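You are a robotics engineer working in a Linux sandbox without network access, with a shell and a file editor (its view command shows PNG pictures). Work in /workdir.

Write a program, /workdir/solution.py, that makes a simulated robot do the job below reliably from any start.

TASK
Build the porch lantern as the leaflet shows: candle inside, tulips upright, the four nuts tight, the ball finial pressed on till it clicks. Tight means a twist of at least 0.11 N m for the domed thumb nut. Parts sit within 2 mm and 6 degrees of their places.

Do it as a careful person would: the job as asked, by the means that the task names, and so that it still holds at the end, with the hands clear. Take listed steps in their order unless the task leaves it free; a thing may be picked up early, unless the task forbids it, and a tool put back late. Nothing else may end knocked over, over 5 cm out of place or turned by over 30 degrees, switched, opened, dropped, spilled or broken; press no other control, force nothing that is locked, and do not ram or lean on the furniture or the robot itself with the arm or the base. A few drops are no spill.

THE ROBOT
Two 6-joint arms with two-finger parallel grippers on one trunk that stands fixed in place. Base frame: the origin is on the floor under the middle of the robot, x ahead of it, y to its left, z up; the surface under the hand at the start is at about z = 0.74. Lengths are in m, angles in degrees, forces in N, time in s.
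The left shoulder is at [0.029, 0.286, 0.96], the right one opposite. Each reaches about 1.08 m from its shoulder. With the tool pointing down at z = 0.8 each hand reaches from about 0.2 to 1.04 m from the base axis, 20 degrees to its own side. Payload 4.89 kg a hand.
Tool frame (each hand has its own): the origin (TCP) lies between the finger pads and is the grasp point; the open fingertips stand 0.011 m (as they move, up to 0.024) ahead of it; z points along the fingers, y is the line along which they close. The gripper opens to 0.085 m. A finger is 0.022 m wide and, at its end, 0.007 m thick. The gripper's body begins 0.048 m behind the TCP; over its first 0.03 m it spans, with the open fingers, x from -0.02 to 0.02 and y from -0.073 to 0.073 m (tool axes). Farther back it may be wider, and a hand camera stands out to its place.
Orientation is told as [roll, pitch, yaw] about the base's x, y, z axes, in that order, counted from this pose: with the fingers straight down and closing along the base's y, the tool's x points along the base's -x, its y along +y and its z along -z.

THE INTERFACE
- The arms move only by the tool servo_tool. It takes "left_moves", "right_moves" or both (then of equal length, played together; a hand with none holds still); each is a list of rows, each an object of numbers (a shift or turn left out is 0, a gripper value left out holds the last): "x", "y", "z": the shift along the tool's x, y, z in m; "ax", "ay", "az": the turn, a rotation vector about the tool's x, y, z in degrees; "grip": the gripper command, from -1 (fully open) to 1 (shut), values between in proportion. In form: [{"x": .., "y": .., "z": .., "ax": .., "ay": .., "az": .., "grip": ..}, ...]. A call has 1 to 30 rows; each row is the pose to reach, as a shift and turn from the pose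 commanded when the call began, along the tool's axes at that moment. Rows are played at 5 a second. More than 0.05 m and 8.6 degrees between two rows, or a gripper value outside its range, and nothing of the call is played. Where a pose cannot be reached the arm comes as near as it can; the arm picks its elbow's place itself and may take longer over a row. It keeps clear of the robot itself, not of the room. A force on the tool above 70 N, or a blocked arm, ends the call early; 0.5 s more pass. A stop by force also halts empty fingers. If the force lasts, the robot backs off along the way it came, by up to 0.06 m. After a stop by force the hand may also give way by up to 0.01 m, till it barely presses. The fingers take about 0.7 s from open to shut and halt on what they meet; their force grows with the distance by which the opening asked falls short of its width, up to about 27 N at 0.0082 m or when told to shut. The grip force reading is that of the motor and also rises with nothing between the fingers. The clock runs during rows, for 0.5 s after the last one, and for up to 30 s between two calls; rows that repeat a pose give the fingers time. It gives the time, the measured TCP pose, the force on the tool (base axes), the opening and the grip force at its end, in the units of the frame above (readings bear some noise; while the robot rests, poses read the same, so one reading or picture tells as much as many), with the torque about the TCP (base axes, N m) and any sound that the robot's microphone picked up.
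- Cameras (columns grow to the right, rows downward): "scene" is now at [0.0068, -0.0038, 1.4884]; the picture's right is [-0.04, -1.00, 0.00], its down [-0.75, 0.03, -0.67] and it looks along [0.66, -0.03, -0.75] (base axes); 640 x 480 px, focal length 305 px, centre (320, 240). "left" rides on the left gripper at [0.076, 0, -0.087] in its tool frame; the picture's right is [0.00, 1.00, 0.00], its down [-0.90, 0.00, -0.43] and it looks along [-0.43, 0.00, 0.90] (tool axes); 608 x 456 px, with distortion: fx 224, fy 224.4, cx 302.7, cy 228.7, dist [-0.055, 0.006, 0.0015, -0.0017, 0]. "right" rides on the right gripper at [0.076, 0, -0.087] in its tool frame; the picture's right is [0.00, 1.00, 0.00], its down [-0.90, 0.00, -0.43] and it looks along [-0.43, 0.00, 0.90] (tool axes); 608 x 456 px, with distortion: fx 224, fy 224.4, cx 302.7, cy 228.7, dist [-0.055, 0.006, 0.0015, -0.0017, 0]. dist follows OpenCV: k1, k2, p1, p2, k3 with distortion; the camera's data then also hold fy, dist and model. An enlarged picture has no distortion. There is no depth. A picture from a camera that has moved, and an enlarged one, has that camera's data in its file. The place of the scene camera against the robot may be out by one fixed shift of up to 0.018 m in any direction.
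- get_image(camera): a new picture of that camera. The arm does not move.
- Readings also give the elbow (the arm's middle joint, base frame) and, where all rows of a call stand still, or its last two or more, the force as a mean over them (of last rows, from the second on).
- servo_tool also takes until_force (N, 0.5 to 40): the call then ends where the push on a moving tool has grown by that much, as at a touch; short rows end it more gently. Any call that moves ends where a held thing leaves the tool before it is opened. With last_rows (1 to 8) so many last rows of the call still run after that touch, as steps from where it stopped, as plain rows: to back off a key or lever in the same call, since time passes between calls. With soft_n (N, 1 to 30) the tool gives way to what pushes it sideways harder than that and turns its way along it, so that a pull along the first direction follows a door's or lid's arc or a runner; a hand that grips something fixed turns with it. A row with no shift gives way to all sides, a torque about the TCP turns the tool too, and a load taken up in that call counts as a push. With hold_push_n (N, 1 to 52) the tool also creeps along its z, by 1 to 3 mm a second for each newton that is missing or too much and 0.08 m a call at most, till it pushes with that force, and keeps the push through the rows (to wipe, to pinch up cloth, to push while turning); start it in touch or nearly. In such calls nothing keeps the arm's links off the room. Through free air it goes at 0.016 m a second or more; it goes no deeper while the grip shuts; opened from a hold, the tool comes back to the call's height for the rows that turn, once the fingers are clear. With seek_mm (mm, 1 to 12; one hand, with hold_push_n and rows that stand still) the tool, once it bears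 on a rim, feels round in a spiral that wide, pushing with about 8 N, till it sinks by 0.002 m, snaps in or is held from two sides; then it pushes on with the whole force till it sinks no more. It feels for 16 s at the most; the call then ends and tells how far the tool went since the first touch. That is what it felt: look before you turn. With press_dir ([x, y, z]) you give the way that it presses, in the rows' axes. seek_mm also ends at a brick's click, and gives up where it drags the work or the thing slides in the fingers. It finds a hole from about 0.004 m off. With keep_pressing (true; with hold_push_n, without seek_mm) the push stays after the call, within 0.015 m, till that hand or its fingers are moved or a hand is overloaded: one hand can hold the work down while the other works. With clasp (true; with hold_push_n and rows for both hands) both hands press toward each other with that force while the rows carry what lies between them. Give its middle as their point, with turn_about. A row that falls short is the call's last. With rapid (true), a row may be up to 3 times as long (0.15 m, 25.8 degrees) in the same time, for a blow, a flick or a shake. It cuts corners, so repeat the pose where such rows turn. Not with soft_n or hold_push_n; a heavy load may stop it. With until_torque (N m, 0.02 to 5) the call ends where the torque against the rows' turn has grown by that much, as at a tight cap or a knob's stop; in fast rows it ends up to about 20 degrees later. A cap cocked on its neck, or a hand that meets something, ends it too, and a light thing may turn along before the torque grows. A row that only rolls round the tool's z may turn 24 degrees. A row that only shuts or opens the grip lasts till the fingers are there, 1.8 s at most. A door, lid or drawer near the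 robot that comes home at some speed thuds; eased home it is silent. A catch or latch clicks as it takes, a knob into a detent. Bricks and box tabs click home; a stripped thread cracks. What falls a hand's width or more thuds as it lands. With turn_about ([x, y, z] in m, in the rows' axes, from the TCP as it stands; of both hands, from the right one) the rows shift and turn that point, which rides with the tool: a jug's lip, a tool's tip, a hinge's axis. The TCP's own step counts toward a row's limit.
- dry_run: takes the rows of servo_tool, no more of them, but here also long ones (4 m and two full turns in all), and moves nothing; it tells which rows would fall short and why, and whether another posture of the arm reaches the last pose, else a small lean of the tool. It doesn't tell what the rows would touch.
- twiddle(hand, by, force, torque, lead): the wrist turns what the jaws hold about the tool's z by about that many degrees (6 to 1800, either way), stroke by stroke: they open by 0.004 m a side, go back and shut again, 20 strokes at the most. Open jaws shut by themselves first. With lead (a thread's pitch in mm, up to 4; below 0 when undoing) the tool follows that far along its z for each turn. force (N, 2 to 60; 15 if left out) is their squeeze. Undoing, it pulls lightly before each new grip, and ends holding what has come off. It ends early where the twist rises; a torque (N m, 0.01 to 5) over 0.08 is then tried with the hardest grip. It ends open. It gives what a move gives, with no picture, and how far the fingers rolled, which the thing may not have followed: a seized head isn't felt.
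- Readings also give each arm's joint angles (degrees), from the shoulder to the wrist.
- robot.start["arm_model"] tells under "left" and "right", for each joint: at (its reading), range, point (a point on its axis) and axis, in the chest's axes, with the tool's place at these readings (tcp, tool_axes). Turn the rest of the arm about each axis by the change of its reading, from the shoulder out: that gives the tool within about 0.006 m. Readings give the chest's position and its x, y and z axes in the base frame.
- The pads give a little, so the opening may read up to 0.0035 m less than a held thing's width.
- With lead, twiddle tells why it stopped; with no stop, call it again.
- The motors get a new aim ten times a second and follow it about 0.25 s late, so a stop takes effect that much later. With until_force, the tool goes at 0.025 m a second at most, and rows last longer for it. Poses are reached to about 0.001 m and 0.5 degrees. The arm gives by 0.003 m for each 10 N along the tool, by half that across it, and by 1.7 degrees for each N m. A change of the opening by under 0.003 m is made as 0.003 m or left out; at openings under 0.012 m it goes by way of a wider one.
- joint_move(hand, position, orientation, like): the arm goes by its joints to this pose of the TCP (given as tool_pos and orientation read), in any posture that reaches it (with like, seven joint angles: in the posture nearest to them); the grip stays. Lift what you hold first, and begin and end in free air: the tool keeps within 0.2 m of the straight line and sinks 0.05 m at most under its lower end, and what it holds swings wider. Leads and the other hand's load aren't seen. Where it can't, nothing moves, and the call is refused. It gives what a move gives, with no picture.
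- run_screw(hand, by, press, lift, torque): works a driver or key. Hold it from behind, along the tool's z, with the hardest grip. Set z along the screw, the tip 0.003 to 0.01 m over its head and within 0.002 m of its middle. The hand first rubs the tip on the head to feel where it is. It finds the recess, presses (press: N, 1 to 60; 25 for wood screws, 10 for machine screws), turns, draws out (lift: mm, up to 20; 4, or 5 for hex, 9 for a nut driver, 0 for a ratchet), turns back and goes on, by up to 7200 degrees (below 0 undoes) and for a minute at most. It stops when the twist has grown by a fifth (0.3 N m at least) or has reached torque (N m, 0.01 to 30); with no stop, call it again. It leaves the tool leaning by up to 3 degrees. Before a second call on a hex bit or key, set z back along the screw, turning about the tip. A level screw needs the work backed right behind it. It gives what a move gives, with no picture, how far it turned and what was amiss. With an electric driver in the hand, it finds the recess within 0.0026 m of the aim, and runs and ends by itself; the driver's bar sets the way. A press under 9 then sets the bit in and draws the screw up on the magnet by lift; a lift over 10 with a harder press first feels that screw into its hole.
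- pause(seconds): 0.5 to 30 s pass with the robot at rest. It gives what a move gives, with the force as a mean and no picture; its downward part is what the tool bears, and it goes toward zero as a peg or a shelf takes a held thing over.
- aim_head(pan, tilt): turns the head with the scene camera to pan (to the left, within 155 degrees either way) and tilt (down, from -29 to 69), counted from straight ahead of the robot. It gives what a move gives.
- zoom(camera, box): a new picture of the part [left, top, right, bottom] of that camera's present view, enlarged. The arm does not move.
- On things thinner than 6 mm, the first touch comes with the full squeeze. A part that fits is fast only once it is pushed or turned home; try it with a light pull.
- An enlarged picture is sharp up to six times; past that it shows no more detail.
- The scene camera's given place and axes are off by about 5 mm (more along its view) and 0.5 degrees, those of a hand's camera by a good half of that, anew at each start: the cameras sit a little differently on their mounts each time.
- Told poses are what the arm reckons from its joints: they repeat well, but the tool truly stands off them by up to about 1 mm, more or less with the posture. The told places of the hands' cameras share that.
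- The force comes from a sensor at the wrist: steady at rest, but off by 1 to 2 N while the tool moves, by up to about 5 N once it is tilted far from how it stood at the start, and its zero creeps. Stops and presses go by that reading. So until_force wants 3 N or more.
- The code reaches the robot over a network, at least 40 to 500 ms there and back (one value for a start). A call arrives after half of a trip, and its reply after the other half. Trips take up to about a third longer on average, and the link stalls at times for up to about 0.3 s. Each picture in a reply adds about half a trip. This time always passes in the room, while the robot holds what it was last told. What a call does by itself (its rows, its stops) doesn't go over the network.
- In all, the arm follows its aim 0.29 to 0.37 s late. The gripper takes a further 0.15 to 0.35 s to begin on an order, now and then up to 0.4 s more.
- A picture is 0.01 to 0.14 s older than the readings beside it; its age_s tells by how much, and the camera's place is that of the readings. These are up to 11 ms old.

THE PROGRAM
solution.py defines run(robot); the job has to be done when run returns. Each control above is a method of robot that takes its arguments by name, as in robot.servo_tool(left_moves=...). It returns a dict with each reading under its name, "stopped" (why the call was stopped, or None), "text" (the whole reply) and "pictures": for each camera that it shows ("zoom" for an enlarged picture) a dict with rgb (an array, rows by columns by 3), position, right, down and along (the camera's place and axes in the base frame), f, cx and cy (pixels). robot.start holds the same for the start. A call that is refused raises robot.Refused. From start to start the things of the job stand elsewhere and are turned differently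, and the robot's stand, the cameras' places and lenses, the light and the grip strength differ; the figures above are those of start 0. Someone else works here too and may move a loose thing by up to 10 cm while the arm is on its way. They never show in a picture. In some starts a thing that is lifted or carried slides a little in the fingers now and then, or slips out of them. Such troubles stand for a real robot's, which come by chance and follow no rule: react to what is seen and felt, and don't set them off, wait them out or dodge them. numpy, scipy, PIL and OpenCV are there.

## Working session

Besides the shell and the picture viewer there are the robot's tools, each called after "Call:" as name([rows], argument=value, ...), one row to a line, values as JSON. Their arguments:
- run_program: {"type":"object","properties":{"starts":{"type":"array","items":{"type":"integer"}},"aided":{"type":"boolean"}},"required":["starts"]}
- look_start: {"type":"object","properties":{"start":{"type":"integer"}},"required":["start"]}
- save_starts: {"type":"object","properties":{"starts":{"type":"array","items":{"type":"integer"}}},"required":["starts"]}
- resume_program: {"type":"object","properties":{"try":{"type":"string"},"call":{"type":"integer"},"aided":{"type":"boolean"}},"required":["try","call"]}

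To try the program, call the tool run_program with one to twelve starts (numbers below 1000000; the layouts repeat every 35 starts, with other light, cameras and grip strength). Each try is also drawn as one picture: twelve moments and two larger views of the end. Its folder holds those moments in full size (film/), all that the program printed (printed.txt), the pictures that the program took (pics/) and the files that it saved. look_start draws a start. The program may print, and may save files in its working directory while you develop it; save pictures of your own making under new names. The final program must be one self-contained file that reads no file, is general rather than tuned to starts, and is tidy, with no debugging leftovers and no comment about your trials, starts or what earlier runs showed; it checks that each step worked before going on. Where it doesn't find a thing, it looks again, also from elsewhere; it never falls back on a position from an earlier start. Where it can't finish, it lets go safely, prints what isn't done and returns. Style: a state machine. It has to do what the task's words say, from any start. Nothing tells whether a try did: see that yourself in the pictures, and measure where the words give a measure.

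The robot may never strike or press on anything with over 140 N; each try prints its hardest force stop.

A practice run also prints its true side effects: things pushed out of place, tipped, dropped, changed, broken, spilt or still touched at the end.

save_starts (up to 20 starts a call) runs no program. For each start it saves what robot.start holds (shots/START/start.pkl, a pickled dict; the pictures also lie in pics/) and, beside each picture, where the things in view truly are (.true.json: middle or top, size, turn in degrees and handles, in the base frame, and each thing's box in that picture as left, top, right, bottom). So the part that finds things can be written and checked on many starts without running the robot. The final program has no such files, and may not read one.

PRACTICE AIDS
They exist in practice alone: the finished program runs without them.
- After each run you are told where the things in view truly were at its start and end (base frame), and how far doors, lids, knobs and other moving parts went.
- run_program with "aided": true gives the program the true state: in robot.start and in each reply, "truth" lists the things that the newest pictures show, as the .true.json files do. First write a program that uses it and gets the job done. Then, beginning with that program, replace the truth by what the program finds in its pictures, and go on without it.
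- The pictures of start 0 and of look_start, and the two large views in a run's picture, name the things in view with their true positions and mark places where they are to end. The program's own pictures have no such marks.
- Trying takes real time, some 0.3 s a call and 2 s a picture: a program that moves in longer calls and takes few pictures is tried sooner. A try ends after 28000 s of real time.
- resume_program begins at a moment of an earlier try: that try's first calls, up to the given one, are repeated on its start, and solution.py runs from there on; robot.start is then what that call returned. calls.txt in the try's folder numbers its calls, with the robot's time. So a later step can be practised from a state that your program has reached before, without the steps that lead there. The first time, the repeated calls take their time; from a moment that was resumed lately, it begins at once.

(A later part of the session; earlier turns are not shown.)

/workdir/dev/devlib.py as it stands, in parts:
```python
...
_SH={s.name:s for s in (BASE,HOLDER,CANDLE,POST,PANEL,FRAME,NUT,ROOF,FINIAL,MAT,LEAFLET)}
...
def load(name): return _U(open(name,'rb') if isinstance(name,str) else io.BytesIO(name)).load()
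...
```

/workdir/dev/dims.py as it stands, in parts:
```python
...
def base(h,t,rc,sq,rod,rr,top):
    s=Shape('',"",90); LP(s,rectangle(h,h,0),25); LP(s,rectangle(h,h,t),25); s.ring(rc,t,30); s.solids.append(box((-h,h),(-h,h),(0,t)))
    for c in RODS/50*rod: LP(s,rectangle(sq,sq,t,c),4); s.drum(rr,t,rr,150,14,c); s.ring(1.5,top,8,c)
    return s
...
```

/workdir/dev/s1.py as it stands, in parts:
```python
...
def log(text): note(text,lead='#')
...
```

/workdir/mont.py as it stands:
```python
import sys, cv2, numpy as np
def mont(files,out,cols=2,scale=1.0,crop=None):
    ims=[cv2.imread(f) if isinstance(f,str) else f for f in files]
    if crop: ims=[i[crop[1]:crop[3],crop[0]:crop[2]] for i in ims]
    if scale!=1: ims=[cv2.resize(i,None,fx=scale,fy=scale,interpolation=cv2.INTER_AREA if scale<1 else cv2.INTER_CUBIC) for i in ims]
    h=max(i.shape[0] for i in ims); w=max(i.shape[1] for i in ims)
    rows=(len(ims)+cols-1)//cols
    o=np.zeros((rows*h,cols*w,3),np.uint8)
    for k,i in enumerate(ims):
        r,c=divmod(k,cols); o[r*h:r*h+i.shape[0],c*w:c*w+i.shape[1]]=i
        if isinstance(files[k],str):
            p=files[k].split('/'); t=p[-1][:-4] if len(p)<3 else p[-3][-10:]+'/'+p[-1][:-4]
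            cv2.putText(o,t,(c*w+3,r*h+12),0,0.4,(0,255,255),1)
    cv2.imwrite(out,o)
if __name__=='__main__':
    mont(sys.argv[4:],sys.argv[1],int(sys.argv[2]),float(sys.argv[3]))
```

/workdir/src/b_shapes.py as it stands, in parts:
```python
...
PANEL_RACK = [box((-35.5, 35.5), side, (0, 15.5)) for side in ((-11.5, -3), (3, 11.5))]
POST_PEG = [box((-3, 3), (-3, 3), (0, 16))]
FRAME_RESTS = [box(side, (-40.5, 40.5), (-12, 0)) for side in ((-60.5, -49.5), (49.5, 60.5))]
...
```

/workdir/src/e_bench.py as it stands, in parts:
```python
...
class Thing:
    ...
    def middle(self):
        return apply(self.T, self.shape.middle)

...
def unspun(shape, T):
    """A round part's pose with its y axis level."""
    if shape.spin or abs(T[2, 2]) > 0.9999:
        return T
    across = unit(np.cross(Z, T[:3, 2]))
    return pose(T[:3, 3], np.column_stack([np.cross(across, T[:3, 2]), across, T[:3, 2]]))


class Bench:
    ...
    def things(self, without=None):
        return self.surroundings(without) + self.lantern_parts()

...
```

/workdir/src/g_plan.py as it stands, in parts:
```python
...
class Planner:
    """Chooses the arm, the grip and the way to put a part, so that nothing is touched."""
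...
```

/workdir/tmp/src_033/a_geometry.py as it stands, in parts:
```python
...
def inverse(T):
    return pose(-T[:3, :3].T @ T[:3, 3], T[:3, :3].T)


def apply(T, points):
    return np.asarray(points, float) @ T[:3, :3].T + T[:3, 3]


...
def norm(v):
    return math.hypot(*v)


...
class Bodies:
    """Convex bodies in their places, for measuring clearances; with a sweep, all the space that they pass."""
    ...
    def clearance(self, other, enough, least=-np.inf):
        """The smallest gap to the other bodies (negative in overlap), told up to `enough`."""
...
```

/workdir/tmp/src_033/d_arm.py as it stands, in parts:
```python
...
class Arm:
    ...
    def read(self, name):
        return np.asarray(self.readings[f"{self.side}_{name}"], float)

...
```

Call:
run_program(starts=[47,48,50,52,53,54,55,56], aided=true)

```text
start 47: the program ran to its end; ended at 2630 s after 1071 calls; force stops 0; side effects: none; picture: runs/036_start47/film.png
truly, at the start (base frame, m): lantern base middle [0.47, 0.088, 0.828], turned -92.0 degrees; candle holder middle [0.443, -0.253, 0.758], turned -76.0 degrees; battery candle middle [0.477, -0.164, 0.78], turned -8.0 degrees; grooved corner post middle [0.542, 0.201, 0.809], turned -90.0 degrees; tulip panel middle [0.52, -0.08, 0.807], turned -90.0 degrees; grooved corner post middle [0.622, 0.201, 0.809], turned -90.0 degrees; tulip panel middle [0.565, -0.079, 0.807], turned -90.0 degrees; grooved corner post middle [0.542, 0.261, 0.809], turned 0.0 degrees; tulip panel middle [0.61, -0.079, 0.807], turned -90.0 degrees; grooved corner post middle [0.622, 0.261, 0.809], turned 0.0 degrees; tulip panel middle [0.654, -0.078, 0.807], turned -90.0 degrees; lantern top frame middle [0.616, 0.376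, 0.766], turned -90.0 degrees; lantern roof middle [0.628, -0.259, 0.78], turned 2.0 degrees; domed thumb nut middle [0.502, 0.199, 0.756], turned -64.0 degrees; domed thumb nut middle [0.579, 0.175, 0.756], turned 2.0 degrees; domed thumb nut middle [0.357, 0.191, 0.747], turned 14.0 degrees
truly, at the end (base frame, m): lantern base middle [0.47, 0.088, 0.828], turned -92.0 degrees; battery candle middle [0.47, 0.088, 0.801], turned 108.0 degrees; grooved corner post middle [0.522, 0.136, 0.827], turned 178.0 degrees; tulip panel middle [0.52, 0.085, 0.828], turned -92.0 degrees; grooved corner post middle [0.422, 0.14, 0.827], turned -92.0 degrees; tulip panel middle [0.472, 0.138, 0.828], turned 178.0 degrees; grooved corner post middle [0.518, 0.036, 0.827], turned 87.0 degrees; tulip panel middle [0.468, 0.038, 0.828], turned 178.0 degrees; grooved corner post middle [0.417, 0.04, 0.827], turned -2.0 degrees; tulip panel middle [0.42, 0.09, 0.828], turned -93.0 degrees; lantern top frame middle [0.469, 0.088, 0.892], turned -92.0 degrees; lantern roof middle [0.618, -0.307, 0.779], turned -115.0 degrees; domed thumb nut middle [0.538, -0.055, 0.759], turned -119.0 degrees; domed thumb nut middle [0.518, 0.278, 0.756], turned 6.0 degrees; domed thumb nut middle [0.579, 0.175, 0.756], turned 2.0 degrees; domed thumb nut middle [0.357, 0.191, 0.747], turned 14.0 degrees
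FAIL finial near9 call 491 6
ok but nut edge1 call 799 2.5
FAIL nut near6 call 920 6
22 trials, 2 failed

start 48: the program ran to its end; ended at 2631 s after 1057 calls; force stops 0; side effects: fl nut3 on the floor; picture: runs/036_start48/film.png
truly, at the start (base frame, m): lantern base middle [0.421, -0.051, 0.828], turned -114.0 degrees; candle holder middle [0.402, -0.434, 0.757], turned 3.0 degrees; battery candle middle [0.278, -0.267, 0.78], turned -5.0 degrees; grooved corner post middle [0.396, 0.07, 0.809], turned -91.0 degrees; tulip panel middle [0.367, -0.209, 0.807], turned -91.0 degrees; grooved corner post middle [0.476, 0.069, 0.809], turned -91.0 degrees; tulip panel middle [0.412, -0.21, 0.807], turned -91.0 degrees; grooved corner post middle [0.396, 0.13, 0.809], turned -1.0 degrees; tulip panel middle [0.457, -0.211, 0.807], turned -91.0 degrees; grooved corner post middle [0.476, 0.129, 0.809], turned -1.0 degrees; tulip panel middle [0.502, -0.211, 0.807], turned -91.0 degrees; lantern top frame middle [0.473, 0.244, 0.766], turned -91.0 degrees; lantern roof middle [0.533, -0.423, 0.78], turned 33.0 degrees; domed thumb nut middle [0.282, 0.038, 0.756], turned 73.0 degrees; domed thumb nut middle [0.246, 0.203, 0.756], turned 24.0 degrees; domed thumb nut middle [0.344, 0.185, 0.756], turned 60.0 degrees
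truly, at the end (base frame, m): lantern base middle [0.421, -0.051, 0.828], turned -114.0 degrees; candle holder middle [0.421, -0.051, 0.776], turned 145.0 degrees; battery candle middle [0.421, -0.052, 0.801], turned -25.0 degrees; grooved corner post middle [0.487, -0.025, 0.827], turned 155.0 degrees; tulip panel middle [0.467, -0.071, 0.828], turned -113.0 degrees; grooved corner post middle [0.396, 0.015, 0.827], turned -114.0 degrees; tulip panel middle [0.442, -0.005, 0.828], turned 157.0 degrees; grooved corner post middle [0.447, -0.117, 0.827], turned 66.0 degrees; tulip panel middle [0.401, -0.096, 0.828], turned 157.0 degrees; grooved corner post middle [0.355, -0.077, 0.827], turned -24.0 degrees; tulip panel middle [0.376, -0.032, 0.828], turned -114.0 degrees; lantern top frame middle [0.421, -0.051, 0.892], turned -114.0 degrees; lantern roof middle [0.574, -0.35, 0.777], turned -125.0 degrees; domed thumb nut middle [0.278, 0.03, 0.756], turned -30.0 degrees; domed thumb nut middle [0.246, 0.203, 0.756], turned 24.0 degrees; domed thumb nut middle [0.344, 0.185, 0.756], turned 60.0 degrees
FAIL finial edge6 call 852 6
18 trials, 1 failed

start 50: the program ran to its end; ended at 2622 s after 1001 calls; force stops 0; side effects: none; picture: runs/036_start50/film.png
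truly, at the start (base frame, m): lantern base middle [0.509, 0.084, 0.828], turned -81.0 degrees; candle holder middle [0.408, -0.187, 0.758], turned -69.0 degrees; battery candle middle [0.366, -0.103, 0.78], turned -135.0 degrees; grooved corner post middle [0.495, 0.23, 0.809], turned -90.0 degrees; tulip panel middle [0.47, -0.05, 0.807], turned -90.0 degrees; grooved corner post middle [0.575, 0.23, 0.809], turned -90.0 degrees; tulip panel middle [0.515, -0.05, 0.807], turned -90.0 degrees; grooved corner post middle [0.495, 0.29, 0.809], turned 0.0 degrees; tulip panel middle [0.56, -0.05, 0.807], turned -90.0 degrees; grooved corner post middle [0.575, 0.29, 0.809], turned 0.0 degrees; tulip panel middle [0.605, -0.05, 0.807], turned -90.0 degrees; lantern top frame middle [0.57, 0.405, 0.766], turned -90.0 degrees; lantern roof middle [0.661, -0.245, 0.779], turned 179.0 degrees; domed thumb nut middle [0.642, 0.249, 0.756], turned -70.0 degrees; domed thumb nut middle [0.577, 0.184, 0.756], turned -82.0 degrees; domed thumb nut middle [0.666, 0.313, 0.747], turned -5.0 degrees
truly, at the end (base frame, m): lantern base middle [0.509, 0.084, 0.828], turned -82.0 degrees; battery candle middle [0.509, 0.084, 0.801], turned 155.0 degrees; grooved corner post middle [0.551, 0.141, 0.827], turned -172.0 degrees; tulip panel middle [0.559, 0.092, 0.828], turned -82.0 degrees; grooved corner post middle [0.452, 0.126, 0.827], turned -81.0 degrees; tulip panel middle [0.517, 0.035, 0.828], turned -171.0 degrees; grooved corner post middle [0.566, 0.042, 0.827], turned 98.0 degrees; tulip panel middle [0.502, 0.134, 0.828], turned -171.0 degrees; grooved corner post middle [0.467, 0.027, 0.827], turned 9.0 degrees; tulip panel middle [0.46, 0.077, 0.828], turned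 -82.0 degrees; lantern top frame middle [0.509, 0.084, 0.892], turned -81.0 degrees; lantern roof middle [0.541, -0.28, 0.779], turned 25.0 degrees; domed thumb nut middle [0.642, 0.249, 0.756], turned -70.0 degrees; domed thumb nut middle [0.577, 0.184, 0.756], turned -82.0 degrees; domed thumb nut middle [0.554, 0.234, 0.756], turned -178.0 degrees; domed thumb nut middle [0.637, 0.517, 0.747], turned 146.0 degrees
FAIL finial near10 call 764 6
FAIL nut edge3 call 928 6
19 trials, 2 failed

start 52: the program ran to its end; ended at 2620 s after 995 calls; force stops 0; side effects: none; picture: runs/036_start52/film.png
truly, at the start (base frame, m): lantern base middle [0.635, -0.029, 0.828], turned -90.0 degrees; candle holder middle [0.579, -0.391, 0.758], turned 93.0 degrees; battery candle middle [0.45, 0.004, 0.78], turned 19.0 degrees; grooved corner post middle [0.594, 0.09, 0.809], turned -90.0 degrees; tulip panel middle [0.571, -0.19, 0.807], turned -90.0 degrees; grooved corner post middle [0.674, 0.091, 0.809], turned -90.0 degrees; tulip panel middle [0.616, -0.189, 0.807], turned -90.0 degrees; grooved corner post middle [0.594, 0.15, 0.809], turned 0.0 degrees; tulip panel middle [0.661, -0.189, 0.807], turned -90.0 degrees; grooved corner post middle [0.674, 0.151, 0.809], turned 0.0 degrees; tulip panel middle [0.706, -0.189, 0.807], turned -90.0 degrees; lantern top frame middle [0.668, 0.266, 0.766], turned -90.0 degrees; lantern roof middle [0.695, -0.391, 0.78], turned 27.0 degrees; domed thumb nut middle [0.512, 0.129, 0.756], turned -43.0 degrees; domed thumb nut middle [0.444, -0.08, 0.756], turned -83.0 degrees; domed thumb nut middle [0.553, 0.234, 0.756], turned -169.0 degrees
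truly, at the end (base frame, m): lantern base middle [0.635, -0.03, 0.828], turned -90.0 degrees; candle holder middle [0.636, -0.03, 0.776], turned 143.0 degrees; battery candle middle [0.635, -0.03, 0.801], turned -179.0 degrees; grooved corner post middle [0.685, 0.02, 0.827], turned -180.0 degrees; tulip panel middle [0.685, -0.029, 0.828], turned -90.0 degrees; grooved corner post middle [0.585, 0.02, 0.827], turned -90.0 degrees; tulip panel middle [0.636, -0.08, 0.828], turned 180.0 degrees; grooved corner post middle [0.686, -0.08, 0.827], turned 90.0 degrees; tulip panel middle [0.635, 0.02, 0.828], turned -180.0 degrees; grooved corner post middle [0.585, -0.08, 0.827], turned 0.0 degrees; tulip panel middle [0.585, -0.03, 0.828], turned -90.0 degrees; lantern top frame middle [0.635, -0.03, 0.892], turned -90.0 degrees; lantern roof middle [0.781, -0.363, 0.777], turned 21.0 degrees; domed thumb nut middle [0.511, 0.129, 0.756], turned -46.0 degrees; domed thumb nut middle [0.444, -0.08, 0.756], turned -83.0 degrees; domed thumb nut middle [0.553, 0.234, 0.756], turned -169.0 degrees
FAIL finial near14 call 786 6
19 trials, 1 failed

start 53: the program ran to its end; ended at 2616 s after 984 calls; force stops 0; side effects: none; picture: runs/036_start53/film.png
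truly, at the start (base frame, m): lantern base middle [0.614, 0.121, 0.828], turned -78.0 degrees; candle holder middle [0.468, -0.177, 0.758], turned -108.0 degrees; battery candle middle [0.398, -0.121, 0.78], turned 102.0 degrees; grooved corner post middle [0.545, 0.23, 0.809], turned -90.0 degrees; tulip panel middle [0.52, -0.05, 0.807], turned -90.0 degrees; grooved corner post middle [0.625, 0.23, 0.809], turned -90.0 degrees; tulip panel middle [0.565, -0.05, 0.807], turned -90.0 degrees; grooved corner post middle [0.545, 0.29, 0.809], turned 0.0 degrees; tulip panel middle [0.61, -0.05, 0.807], turned -90.0 degrees; grooved corner post middle [0.625, 0.29, 0.809], turned 0.0 degrees; tulip panel middle [0.655, -0.05, 0.807], turned -90.0 degrees; lantern top frame middle [0.62, 0.405, 0.766], turned -90.0 degrees; lantern roof middle [0.572, -0.282, 0.779], turned -173.0 degrees; domed thumb nut middle [0.38, 0.286, 0.748], turned 85.0 degrees; domed thumb nut middle [0.453, 0.405, 0.756], turned -100.0 degrees; domed thumb nut middle [0.404, 0.412, 0.756], turned -113.0 degrees
truly, at the end (base frame, m): lantern base middle [0.614, 0.121, 0.828], turned -78.0 degrees; candle holder middle [0.614, 0.12, 0.776], turned -67.0 degrees; battery candle middle [0.614, 0.121, 0.801], turned -147.0 degrees; grooved corner post middle [0.652, 0.179, 0.827], turned -169.0 degrees; tulip panel middle [0.662, 0.13, 0.828], turned -78.0 degrees; grooved corner post middle [0.555, 0.159, 0.827], turned -78.0 degrees; tulip panel middle [0.624, 0.071, 0.828], turned -168.0 degrees; grooved corner post middle [0.673, 0.082, 0.827], turned 102.0 degrees; tulip panel middle [0.604, 0.17, 0.828], turned -168.0 degrees; grooved corner post middle [0.575, 0.061, 0.827],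 turned 12.0 degrees; tulip panel middle [0.565, 0.11, 0.828], turned -78.0 degrees; lantern top frame middle [0.613, 0.121, 0.892], turned -78.0 degrees; lantern roof middle [0.693, -0.285, 0.778], turned -136.0 degrees; domed thumb nut middle [0.38, 0.286, 0.748], turned 85.0 degrees; domed thumb nut middle [0.602, -0.099, 0.756], turned -139.0 degrees; domed thumb nut middle [0.533, -0.094, 0.756], turned -50.0 degrees
FAIL nut near9 call 684 6
FAIL finial near9 call 708 6
21 trials, 2 failed

start 54: the program ran to its end; ended at 2635 s after 1027 calls; force stops 0; side effects: none; picture: runs/036_start54/film.png
truly, at the start (base frame, m): lantern base middle [0.41, 0.065, 0.828], turned 90.0 degrees; candle holder middle [0.478, -0.317, 0.758], turned 120.0 degrees; battery candle middle [0.217, -0.078, 0.775], turned 41.0 degrees; grooved corner post middle [0.395, 0.18, 0.809], turned -90.0 degrees; tulip panel middle [0.37, -0.1, 0.807], turned -90.0 degrees; grooved corner post middle [0.475, 0.18, 0.809], turned -90.0 degrees; tulip panel middle [0.415, -0.1, 0.807], turned -90.0 degrees; grooved corner post middle [0.395, 0.24, 0.809], turned 0.0 degrees; tulip panel middle [0.46, -0.1, 0.807], turned -90.0 degrees; grooved corner post middle [0.475, 0.24, 0.809], turned 0.0 degrees; tulip panel middle [0.505, -0.1, 0.807], turned -90.0 degrees; lantern top frame middle [0.47, 0.355, 0.766], turned -90.0 degrees; lantern roof middle [0.345, -0.288, 0.78], turned -13.0 degrees; domed thumb nut middle [0.298, 0.372, 0.756], turned -39.0 degrees; domed thumb nut middle [0.269, 0.176, 0.756], turned 148.0 degrees; domed thumb nut middle [0.53, 0.157, 0.756], turned -126.0 degrees
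truly, at the end (base frame, m): lantern base middle [0.409, 0.065, 0.828], turned 90.0 degrees; candle holder middle [0.409, 0.065, 0.776], turned -22.0 degrees; battery candle middle [0.409, 0.064, 0.801], turned 88.0 degrees; grooved corner post middle [0.46, 0.115, 0.827], turned 180.0 degrees; tulip panel middle [0.459, 0.065, 0.828], turned -90.0 degrees; grooved corner post middle [0.359, 0.015, 0.827], turned 1.0 degrees; tulip panel middle [0.41, 0.115, 0.828], turned 180.0 degrees; grooved corner post middle [0.459, 0.014, 0.827], turned 90.0 degrees; tulip panel middle [0.409, 0.015, 0.828], turned 180.0 degrees; grooved corner post middle [0.36, 0.115, 0.827], turned -90.0 degrees; tulip panel middle [0.359, 0.065, 0.828], turned -91.0 degrees; lantern top frame middle [0.409, 0.064, 0.892], turned -90.0 degrees; lantern roof middle [0.559, 0.252, 0.779], turned 147.0 degrees; domed thumb nut middle [0.298, 0.372, 0.756], turned -39.0 degrees; domed thumb nut middle [0.269, 0.176, 0.756], turned 148.0 degrees; domed thumb nut middle [0.529, 0.157, 0.756], turned -126.0 degrees
ok but nut edge3 call 650 3.5
FAIL nut near13 call 991 5.5
17 trials, 1 failed

start 55: the program ran to its end; ended at 2522 s after 999 calls; force stops 0; side effects: none; picture: runs/036_start55/film.png
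truly, at the start (base frame, m): lantern base middle [0.677, 0.007, 0.828], turned -90.0 degrees; candle holder middle [0.598, -0.361, 0.758], turned 21.0 degrees; battery candle middle [0.533, 0.116, 0.78], turned 87.0 degrees; grooved corner post middle [0.638, 0.127, 0.809], turned -90.0 degrees; tulip panel middle [0.611, -0.153, 0.807], turned -90.0 degrees; grooved corner post middle [0.718, 0.127, 0.809], turned -90.0 degrees; tulip panel middle [0.656, -0.153, 0.807], turned -90.0 degrees; grooved corner post middle [0.638, 0.187, 0.809], turned 0.0 degrees; tulip panel middle [0.701, -0.153, 0.807], turned -90.0 degrees; grooved corner post middle [0.718, 0.187, 0.809], turned 0.0 degrees; tulip panel middle [0.746, -0.153, 0.807], turned -90.0 degrees; lantern top frame middle [0.714, 0.302, 0.766], turned -90.0 degrees; lantern roof middle [0.724, -0.331, 0.78], turned -139.0 degrees; domed thumb nut middle [0.788, 0.083, 0.756], turned -14.0 degrees; domed thumb nut middle [0.506, -0.023, 0.756], turned 10.0 degrees; domed thumb nut middle [0.509, 0.243, 0.756], turned -126.0 degrees
truly, at the end (base frame, m): lantern base middle [0.677, 0.007, 0.828], turned -90.0 degrees; candle holder middle [0.677, 0.008, 0.776], turned -180.0 degrees; battery candle middle [0.677, 0.008, 0.801], turned -150.0 degrees; grooved corner post middle [0.728, 0.057, 0.827], turned 180.0 degrees; tulip panel middle [0.728, 0.006, 0.828], turned -90.0 degrees; grooved corner post middle [0.627, -0.042, 0.827], turned -1.0 degrees; tulip panel middle [0.679, 0.057, 0.828], turned 180.0 degrees; grooved corner post middle [0.727, -0.043, 0.827], turned 88.0 degrees; tulip panel middle [0.677, -0.043, 0.828], turned 180.0 degrees; grooved corner post middle [0.628, 0.058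, 0.827], turned -90.0 degrees; tulip panel middle [0.628, 0.007, 0.828], turned -90.0 degrees; lantern top frame middle [0.677, 0.008, 0.892], turned -90.0 degrees; lantern roof middle [0.801, -0.04, 0.782], turned 84.0 degrees; domed thumb nut middle [0.591, -0.024, 0.756], turned 54.0 degrees; domed thumb nut middle [0.506, -0.023, 0.756], turned 10.0 degrees; domed thumb nut middle [0.61, -0.108, 0.759], turned -110.0 degrees
FAIL finial laid call 428 6
FAIL nut near6 call 608 7
FAIL nut near8 call 738 6
FAIL roof edge5 call 906 6
FAIL nut near9 call 998 6
22 trials, 5 failed

start 56: the program ran to its end; ended at 2615 s after 920 calls; force stops 0; side effects: fl nut2 on the floor; picture: runs/036_start56/film.png
truly, at the start (base frame, m): lantern base middle [0.634, -0.063, 0.828], turned 88.0 degrees; candle holder middle [0.476, -0.401, 0.758], turned -159.0 degrees; battery candle middle [0.41, -0.241, 0.78], turned 180.0 degrees; grooved corner post middle [0.544, 0.072, 0.809], turned -90.0 degrees; tulip panel middle [0.517, -0.208, 0.807], turned -90.0 degrees; grooved corner post middle [0.624, 0.072, 0.809], turned -90.0 degrees; tulip panel middle [0.562, -0.208, 0.807], turned -90.0 degrees; grooved corner post middle [0.544, 0.132, 0.809], turned 0.0 degrees; tulip panel middle [0.607, -0.208, 0.807], turned -90.0 degrees; grooved corner post middle [0.624, 0.132, 0.809], turned 0.0 degrees; tulip panel middle [0.651, -0.209, 0.807], turned -90.0 degrees; lantern top frame middle [0.62, 0.247, 0.766], turned -90.0 degrees; lantern roof middle [0.668, -0.377, 0.78], turned 64.0 degrees; domed thumb nut middle [0.513, 0.285, 0.756], turned 20.0 degrees; domed thumb nut middle [0.667, 0.052, 0.756], turned 63.0 degrees; domed thumb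 nut middle [0.378, -0.128, 0.747], turned -170.0 degrees
truly, at the end (base frame, m): lantern base middle [0.634, -0.064, 0.828], turned 88.0 degrees; candle holder middle [0.633, -0.064, 0.776], turned -174.0 degrees; battery candle middle [0.634, -0.063, 0.801], turned -124.0 degrees; grooved corner post middle [0.685, -0.015, 0.827], turned 178.0 degrees; tulip panel middle [0.683, -0.065, 0.828], turned -92.0 degrees; grooved corner post middle [0.585, -0.012, 0.827], turned -91.0 degrees; tulip panel middle [0.635, -0.013, 0.828], turned 178.0 degrees; grooved corner post middle [0.682, -0.115, 0.827], turned 89.0 degrees; tulip panel middle [0.632, -0.114, 0.828], turned 179.0 degrees; grooved corner post middle [0.582, -0.112, 0.827], turned -2.0 degrees; tulip panel middle [0.584, -0.063, 0.828], turned -92.0 degrees; lantern top frame middle [0.633, -0.064, 0.892], turned -92.0 degrees; lantern roof middle [0.402, -0.449, 0.777], turned -24.0 degrees; domed thumb nut middle [0.444, 0.348, 0.747], turned 60.0 degrees; domed thumb nut middle [0.668, 0.052, 0.756], turned 63.0 degrees; domed thumb nut middle [-0.144, -0.369, 0.007], turned -63.0 degrees
FAIL finial near10 call 502 6
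ok but nut edge7 call 606 5.0
FAIL nut edge3 call 694 6
16 trials, 2 failed
```

```bash
cd /workdir; cat > dev/w7.py <<'P'
exec(open("/workdir/dev/off.py").read())
import re,collections
for d in sorted(glob.glob(f'/workdir/runs/{sys.argv[1]}_*')):
    L=open(d+'/log.txt').read().splitlines(); last=0; call=0
    for i,l in enumerate(L):
        m=re.match(r' \[(\d+) t=\d+ k(\d+)',l)
        if m: call,k=map(int,m.groups())
        if l.startswith('## TRIAL'):
            p=l.split()
            if p[4]=='False' or float(p[5])>=2.5:
                seg=L[last:i]; msgs=collections.Counter(x[2:60] for x in seg if x.startswith('# '))
                f=[x for x in seg if 'found a '+p[2] in x or 'measure '+p[2] in x]
                cks=[c for c in sorted(glob.glob(d+'/ck*_choose.pkl')) if int(os.path.basename(c)[2:6])<=call]
                info=''
                for c in cks[::-1][:6]:
                    job=load(c)[0]; b=job.bench; sp=job.spots.get(_SH[p[2]]); ths=[t for t in b.loose if t.shape.name==p[2]]
                    if ths:
                        th=min(ths,key=lambda t:norm(t.middle-sp)) if sp is not None else ths[0]; B=Bodies([(th.shape.solids,th.T)])
                        near=sorted((round(B.clearance(Bodies([x]),60)),next((k for k,v in (('rack',PANEL_RACK),('peg',POST_PEG),('rest',FRAME_RESTS),*((s.name,s.solids) for s in _SH.values())) if v is x[0]),'?')) for x in b.things(th))[:2]
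                        info=f'{os.path.basename(c)[:6]} mat{apply(inverse(b.mat),th.middle).round()} tilt {th.tilt:.0f} {near}'; break
                print(d[-2:],*p[2:],'k',k,info,dict(msgs),'draws',sum('] draw' in x for x in seg))
            last=i
P
cd dev; python3 w7.py 036 | cut -c1-420
```

```text
Traceback (most recent call last):
  File "/workdir/dev/w7.py", line 16, in <module>
    job=load(c)[0]; b=job.bench; sp=job.spots.get(_SH[p[2]]); ths=[t for t in b.loose if t.shape.name==p[2]]
        ~~~~^^^
  File "/workdir/dev/devlib.py", line 27, in load
    def load(name): return _U(open(name,'rb') if isinstance(name,str) else io.BytesIO(name)).load()
                           ~~~~~~~~~~~~~~~~~~~~~~~~~~~~~~~~~~~~~~~~~~~~~~~~~~~~~~~~~~~~~~~~~~~~~~^^
  File "/workdir/dev/devlib.py", line 19, in persistent_load
    if p[0]=='cls': return globals()[p[1]]
                           ~~~~~~~~~^^^^^^
KeyError: 'Stress'
```

```bash
cd /workdir/dev; sed -i '1a class Stress(Job): pass' w7.py; python3 w7.py 036 | cut -c1-420
```

```text
47 finial near9 False 6 k 154 ck0467 mat[-68. -77.  14.] tilt 0 [(7, 'base'), (21, 'panel')] {'choose: no way to take a finial': 2} draws 0
47 nut edge1 True 2.5 k 235 ck0787 mat[-120. -286.   10.] tilt 0 [(60, 'base'), (60, 'candle')] {'carry: the right arm stopped in row 18 (right hand): the h': 1} draws 0
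47 nut near6 False 6 k 272 ck0920 mat[-40. 119.   8.] tilt 90 [(24, 'peg'), (36, 'base')] {'choose: no way to take a nut': 2} draws 0
48 finial edge6 False 6 k 252 ck0846 mat[ 218. -244.    6.] tilt 0 [(60, 'base'), (60, 'candle')] {'approach: the finial is not where it was': 6} draws 0
50 finial near10 False 6 k 223 ck0741 mat[  43. -125.   10.] tilt 84 [(0, 'rack'), (1, 'rack')] {'choose: no way to take a finial': 2} draws 0
50 nut edge3 False 6 k 275 ck0928 mat[171. 204.  -0.] tilt 90 [(47, 'nut'), (47, 'rest')] {'approach: the nut is not where it was': 6} draws 0
52 finial near14 False 6 k 229 ck0786 mat[-64. 180.  10.] tilt 83 [(3, 'nut'), (45, 'peg')] {'grasp: the fingers missed the finial': 6} draws 0
53 nut near9 False 6 k 202 ck0684 mat[-141.  302.    8.] tilt 90 [(60, 'base'), (60, 'candle')] {'choose: no way to take a nut': 2} draws 0
53 finial near9 False 6 k 211 ck0684 mat[ 27. -83.  10.] tilt 84 [(3, 'base'), (11, 'post')] {'choose: no way to take a finial': 2} draws 0
54 nut edge3 True 3.5 k 193 ck0635 mat[-120. -181.   10.] tilt 0 [(60, 'base'), (60, 'candle')] {'grasp: the fingers missed the nut': 1, 'approach: the nut is not where it was': 1} draws 0
54 nut near13 False 5.5 k 275 ck0991 mat[-98. 312.   8.] tilt 90 [(60, 'base'), (60, 'candle')] {'grasp: the fingers missed the nut': 4} draws 1
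55 finial laid False 6 k 134 ck0402 mat[141. -45.  10.] tilt 83 [(23, 'base'), (30, 'post')] {'fitted a holder': 1, 'fitted a candle': 1, 'fitted a post': 4, 'fitted a panel': 4, 'fitted a frame': 1, 'choose: no way to take a finial': 2} draws 0
55 nut near6 False 7 k 185 ck0608 mat[-89. 324.   8.] tilt 90 [(60, 'base'), (60, 'candle')] {'approach: no way to take the nut': 1, 'choose: no way to take a nut': 2} draws 0
55 nut near8 False 6 k 222 ck0738 mat[150.  77.   8.] tilt 90 [(33, 'base'), (40, 'post')] {'choose: no way to take a nut': 2} draws 0
55 roof edge5 False 6 k 274 ck0880 mat[164. -46.  33.] tilt 32 [(12, 'base'), (16, 'post')] {'choose: no way to take a roof': 2} draws 0
55 nut near9 False 6 k 306 ck0998 mat[-132.  -30.    8.] tilt 90 [(60, 'base'), (60, 'candle')] {'choose: no way to take a nut': 2} draws 0
56 finial near10 False 6 k 153 ck0478 mat[95. 96. 14.] tilt 0 [(10, 'nut'), (14, 'peg')] {'choose: no way to take a finial': 2} draws 0
56 nut edge7 True 5.0 k 176 ck0593 mat[  -0. -346.   10.] tilt 0 [(60, 'base'), (60, 'candle')] {'grasp: the fingers missed the nut': 4, 'the nut is gone from its place': 2} draws 0
56 nut edge3 False 6 k 192 ck0694 mat[-33. 336.   8.] tilt 90 [(39, 'rest'), (60, 'base')] {'grasp: the fingers missed the nut': 6, 'the nut is gone from its place': 2} draws 0
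```

```bash
cd /workdir/runs; show(){ awk -v a=$2 -v b=$3 '/^ \[/{split($1,x,"[");n=x[2]+0} n>=a&&n<=b' 036_start$1/log.txt | grep -v "verify\|lantern\|\] recover\|\] choose\|\] locate\|\] hunt\|EXTRA" | cut -c1-130; }; echo 48; show 48 832 852 | head -14; echo 50; show 50 905 928 | head -12; echo 52; show 52 770 786| head -12; echo 54; show 54 970 991 | head -14; echo 56; show 56 672 694 | head -14
```

```text
48
  . found a finial [ 609.2 -296.9  755.3] tilt 0.0 merit 0.87
  . measure finial [ 609.18 -298.81  740.99   -0.      0.     -0.04] 0.58 1.0 55
 [839 t=2079 k247] approach finial right
  . plan fit [  0.     0.    33.78 180.     0.   180.  ] [ 609.18 -298.81  774.77 -180.     -0.    179.96] 15.55
  . measure finial [ 605.35 -296.43  740.99    0.     -0.     -0.04] 0.39 0.95 72
# approach: the finial is not where it was
  . 
  . found a finial [ 609.1 -297.   755.3] tilt 0.0 merit 0.87
  . measure finial [ 608.99 -298.66  740.99   -0.      0.      0.  ] 0.57 1.0 55
 [849 t=2109 k251] approach finial right
  . plan fit [  0.     0.    33.78 180.     0.   180.  ] [ 609.   -298.66  774.77 -180.     -0.   -180.  ] 15.55
  . measure finial [ 612.99 -296.    735.25    0.     15.19 -170.65] 0.39 1.0 44
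# approach: the finial is not where it was
  . 
50
  . measure nut [ 630.2   508.46  748.74 -180.     90.   -124.1 ] 0.8 1.0 81
 [907 t=2354 k266] approach nut left
  . plan stage [-19.23   0.    24.03 180.   -55.    -0.  ] [643.67 528.36 767.97 180.    35.    55.9 ] -85.27
  . measure nut [ 626.36  505.26  748.75 -180.     90.   -123.9 ] 0.06 0.0 92
# approach: the nut is not where it was
  . 
  . found a nut [636.6 517.1 748.7] tilt 90.0 merit 0.81
  . measure nut [630.15 508.34 748.73  -0.    90.    55.76] 0.8 1.0 79
 [916 t=2385 k270] approach nut left
  . plan stage [-19.23   0.    24.03 180.   -55.    -0.  ] [643.67 528.21 767.97 180.    35.    55.76] -85.27
  . measure nut [631.12 510.61 748.73  -0.    90.    54.58] 0.06 0.0 91
# approach: the nut is not where it was
52
  . measure finial [ 544.11  153.14  757.03    0.     83.5  -165.57] 0.82 1.0 76
 [776 t=2036 k227] approach finial left
  . plan stage [ -39.47   -0.     17.71   -0.    -63.5  -180.  ] [ 531.4   149.87  798.25 -180.    -33.   -165.57] -195.66
  . measure finial [ 544.21  153.12  757.03    0.     83.49 -165.99] 0.81 1.0 147
 [778 t=2042 k228] grasp finial left
  . free [ 0.27  0.48 -0.12  0.03 -0.01  0.32]
  . grasp 26.3 0.0 21 [-0.2  0.6 -1.5] [ 0.32  0.48 -0.2   0.03 -0.01  0.32]
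# grasp: the fingers missed the finial
  . 
## TRIAL finial near14 False 6
  . measure nut [451.76 250.9  756.8    0.    90.   -36.5 ] 0.79 0.98 87
54
 [972 t=2492 k271] leave nut right
  . measure nut [ 497.95 -218.4   756.54   -0.     90.     59.75] 0.91 1.0 71
 [976 t=2502 k272] approach nut right
  . plan stage [-19.23   0.    24.03 180.   -55.    -0.  ] [ 510.06 -197.64  775.78  180.     35.     59.75] -86.29
  . measure nut [ 497.88 -218.34  756.59    0.     89.99   59.97] 0.88 1.0 161
 [978 t=2509 k273] grasp nut right
  . free [ 0.02  0.64 -0.1   0.04 -0.11  0.06]
  . grasp 39.0 14.9 16.2 [-0.7  1.4 -0.1] [ 0.02  0.64 -0.1   0.28  0.29 -0.03]
 [982 t=2518 k273] lift nut right
  . held  [ 0.03  0.55 -0.02  0.01  0.15  0.01] 0.88 0.87 55 0.88 0.89
 [984 t=2520 k274] set_down nut right
  . held  [ 0.02  0.53 -0.02  0.01  0.2   0.01] 0.91 0.82 55 0.91 0.91
  . down 1.01 [-0.2  1.2 -0.7]
 [989 t=2532 k275] leave nut right
56
# the nut is gone from its place
  . found a nut [ 367.2 -241.5  748.4] tilt 90.0 merit 0.72
  . measure nut [ 373.95 -233.21  748.39    0.     90.   -127.96] 0.78 1.0 87
 [683 t=1900 k191] approach nut right
  . plan stage [ -27.29    5.27   10.3   -90.     -0.   -123.  ] [ 371.77 -244.57  775.68  180.    -33.    142.04] -192.02
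  . measure nut [ 373.87 -233.09  748.36    0.     89.99 -128.2 ] 0.76 1.0 158
 [686 t=1909 k192] grasp nut right
  . free [-0.63  0.49 -0.34  0.24 -0.2   0.25]
  . grasp 34.6 0.0 20.6 [ 0.  -0.2 -1. ] [-0.54  0.3  -0.04  0.24 -0.2   0.25]
# grasp: the fingers missed the nut
  . 
# the nut is gone from its place
## TRIAL nut edge3 False 6
  . measure nut [510.02 293.7  756.41  -0.    89.98 -71.34] 0.78 1.0 79
```

```bash
cd /workdir; f(){ ls runs/036_start$1/k$2_*.jpg; }; python3 mont.py tmp/m1.png 3 0.72 $(f 48 246) $(f 48 247) $(f 50 265) $(f 50 266) $(f 52 227) $(f 56 191); grep -n -B8 "fingers missed" runs/036_start54/log.txt | grep "plan\|measure\|grasp 2\|grasp 3\|free\|met\|k[0-9]*\] grasp" | cut -c1-140 | tail -12
```

```text
989-  . measure nut [ 561.91  -68.13  761.03 -180.      0.01   10.98] 0.68 0.91 65
991-  . plan stage [ -2.23   4.77 -14.79   0.01 -33.   115.05] [ 560.63  -73.24  775.82 -180.     33.   -104.07] -194.79
992-  . measure nut [ 561.82  -68.14  761.07 -179.99    0.     10.98] 0.78 0.94 147
993- [924 t=2370 k263] grasp nut right
994-  . free [ 0.73  0.7  -0.04 -0.08  0.21  0.02]
995-  . grasp 38.2 15.6 20.6 [ 3.4 -1.  -0.5] [ 0.7   0.68 -0.26 -0.18  0.21  0.02]
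1007-  . measure nut [ 561.6   -67.54  761.02 -180.      0.     10.98] 0.68 0.92 65
1009-  . plan stage [ -2.44   4.67 -14.8    0.01 -33.   117.54] [ 560.1   -72.58  775.82 -180.     33.   -106.57] -194.1
1010-  . measure nut [ 561.24  -67.62  760.96 -179.98    0.     10.98] 0.75 0.95 148
1011- [937 t=2406 k265] grasp nut right
1012-  . free [-0.01 -0.31 -0.28 -0.13 -0.09 -0.06]
1013-  . grasp 39.1 15.6 20.6 [ 3.7 -1.2 -1.1] [ 0.07 -0.34 -0.34 -0.13 -0.09 -0.06]
```

View /workdir/tmp/m1.png

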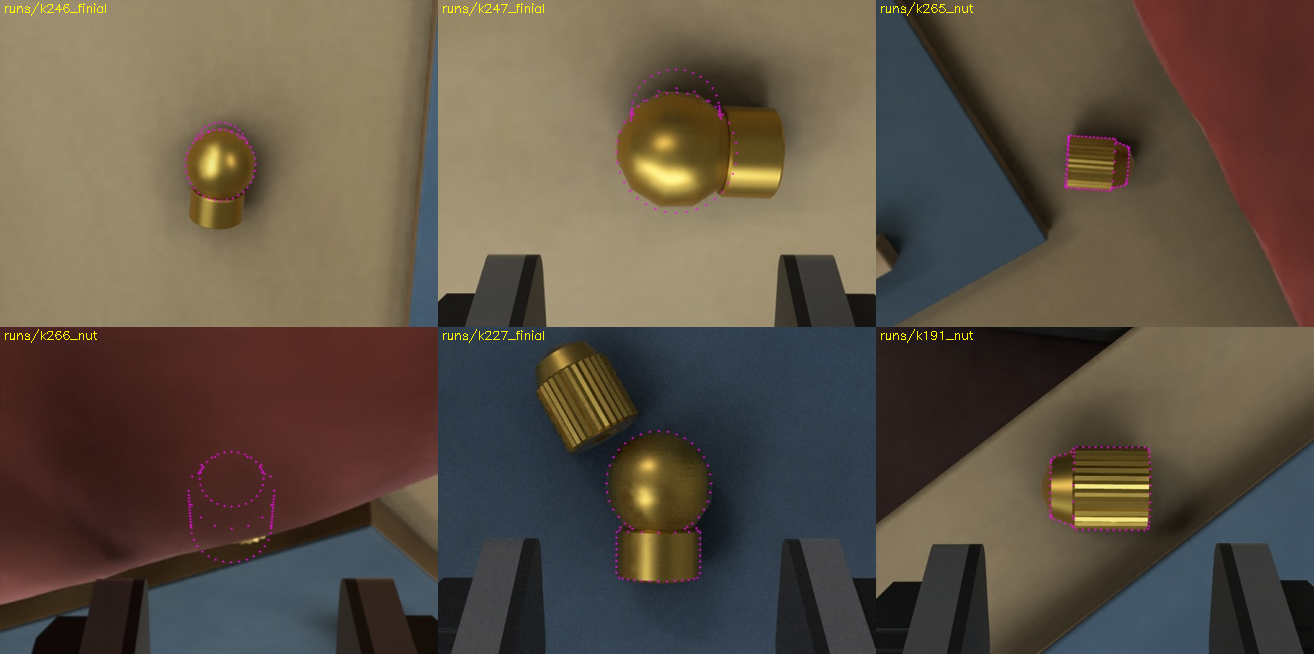

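```bash
cd /workdir/dev; cat > w8.py <<'P'
exec(open("/workdir/dev/off.py").read())
class Stress(Job): pass
import re
def cases(run):
    out=[]
    for d in sorted(glob.glob(f'/workdir/runs/{run}_*')):
        L=open(d+'/log.txt').read().splitlines(); seen=[]
        for i,l in enumerate(L):
            m=re.match(r' \[(\d+) t=\d+ k(\d+)',l)
            if m: call=int(m.group(1))
            if 'choose: no way to take' in l:
                job=load(d+f'/ck{call:04d}_recover.pkl')[0]
                if not job.bench.lost: continue
                th=job.bench.lost[-1]
                if any(norm(th.middle-p)<8 for p in seen): continue
                seen.append(th.middle); job.bench.lost=[]; job.bench.loose.append(th); out.append((d[-2:]+':%d'%call,job,th))
    return out
def tell(job,th):
    b=job.bench; B=Bodies([(th.shape.solids,th.T)])
    near=sorted((round(B.clearance(Bodies([x]),60)),next((k for k,v in (('rack',PANEL_RACK),('peg',POST_PEG),('rest',FRAME_RESTS),*((s.name,s.solids) for s in _SH.values())) if v is x[0]),'?')) for x in b.things(th))[:2]
    return f'{th.shape.name} at {th.middle[:2].round()} mat{apply(inverse(b.mat),th.middle).round()} rel{(th.middle-b.base[:3,3])[:2].round()} tilt {th.tilt:.0f} head {th.heading:.0f} {near}'
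def chain(job,th):
    ways=[]; slot=job.slots[th.shape] if hasattr(job,'slots') else job.slot
    for k in range(7):
        plan=Planner(job.station,th).plan(job.station.arms,slot)
        if plan is None: return ways+['NONE']
        if plan.slot: return ways+['fit']
        ways.append('draw' if plan.drawn else 'tilt%.0f'%Thing(th.shape,plan.goal).tilt); th.T=unspun(th.shape,plan.goal)
    return ways
if __name__=='__main__':
    for name,job,th in cases(sys.argv[1]): print(name,tell(job,th),*chain(job,th))
P
OMP_NUM_THREADS=1 python3 w8.py 036; cd ..; python3 mont.py tmp/m1.png 3 0.68 shots/15/pics/000_scene.png shots/25/pics/000_scene.png shots/31/pics/000_scene.png
```

```text
47:486 finial at [473.   4.] mat[-71. -76.  14.] rel[  3. -84.] tilt 0 head -71 [(6, 'base'), (21, 'panel')] NONE
47:915 nut at [467.  11.] mat[-77. -69.  10.] rel[ -3. -76.] tilt 0 head -175 [(1, 'base'), (16, 'panel')] NONE
50:760 finial at [537. -15.] mat[  43. -125.   10.] rel[ 29. -99.] tilt 84 head -113 [(0, 'rack'), (1, 'rack')] NONE
53:680 nut at [602. -99.] mat[  57. -209.    8.] rel[ -12. -220.] tilt 90 head -50 [(0, 'rack'), (16, 'rack')] NONE
53:703 finial at [572.  26.] mat[ 27. -83.  10.] rel[-41. -94.] tilt 84 head 61 [(3, 'base'), (11, 'post')] NONE
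55:423 finial at [779. -38.] mat[141. -45.  10.] rel[101. -46.] tilt 83 head -109 [(23, 'base'), (30, 'post')] NONE
55:604 nut at [ 611. -107.] mat[ -27. -115.   10.] rel[ -66. -116.] tilt 0 head 148 [(1, 'rack'), (28, 'rack')] NONE
55:734 nut at [ 676. -109.] mat[  39. -116.    8.] rel[  -1. -117.] tilt 90 head -121 [(0, 'rack'), (8, 'rack')] NONE
55:901 roof at [802. -39.] mat[164. -46.  33.] rel[124. -47.] tilt 32 head -6 [(12, 'base'), (16, 'post')] NONE
55:994 nut at [592. -24.] mat[-46. -31.   8.] rel[-86. -32.] tilt 90 head 144 [(5, 'base'), (14, 'post')] NONE
56:497 finial at [638.  48.] mat[95. 96. 14.] rel[  5. 112.] tilt 0 head -36 [(10, 'nut'), (14, 'peg')] NONE
```

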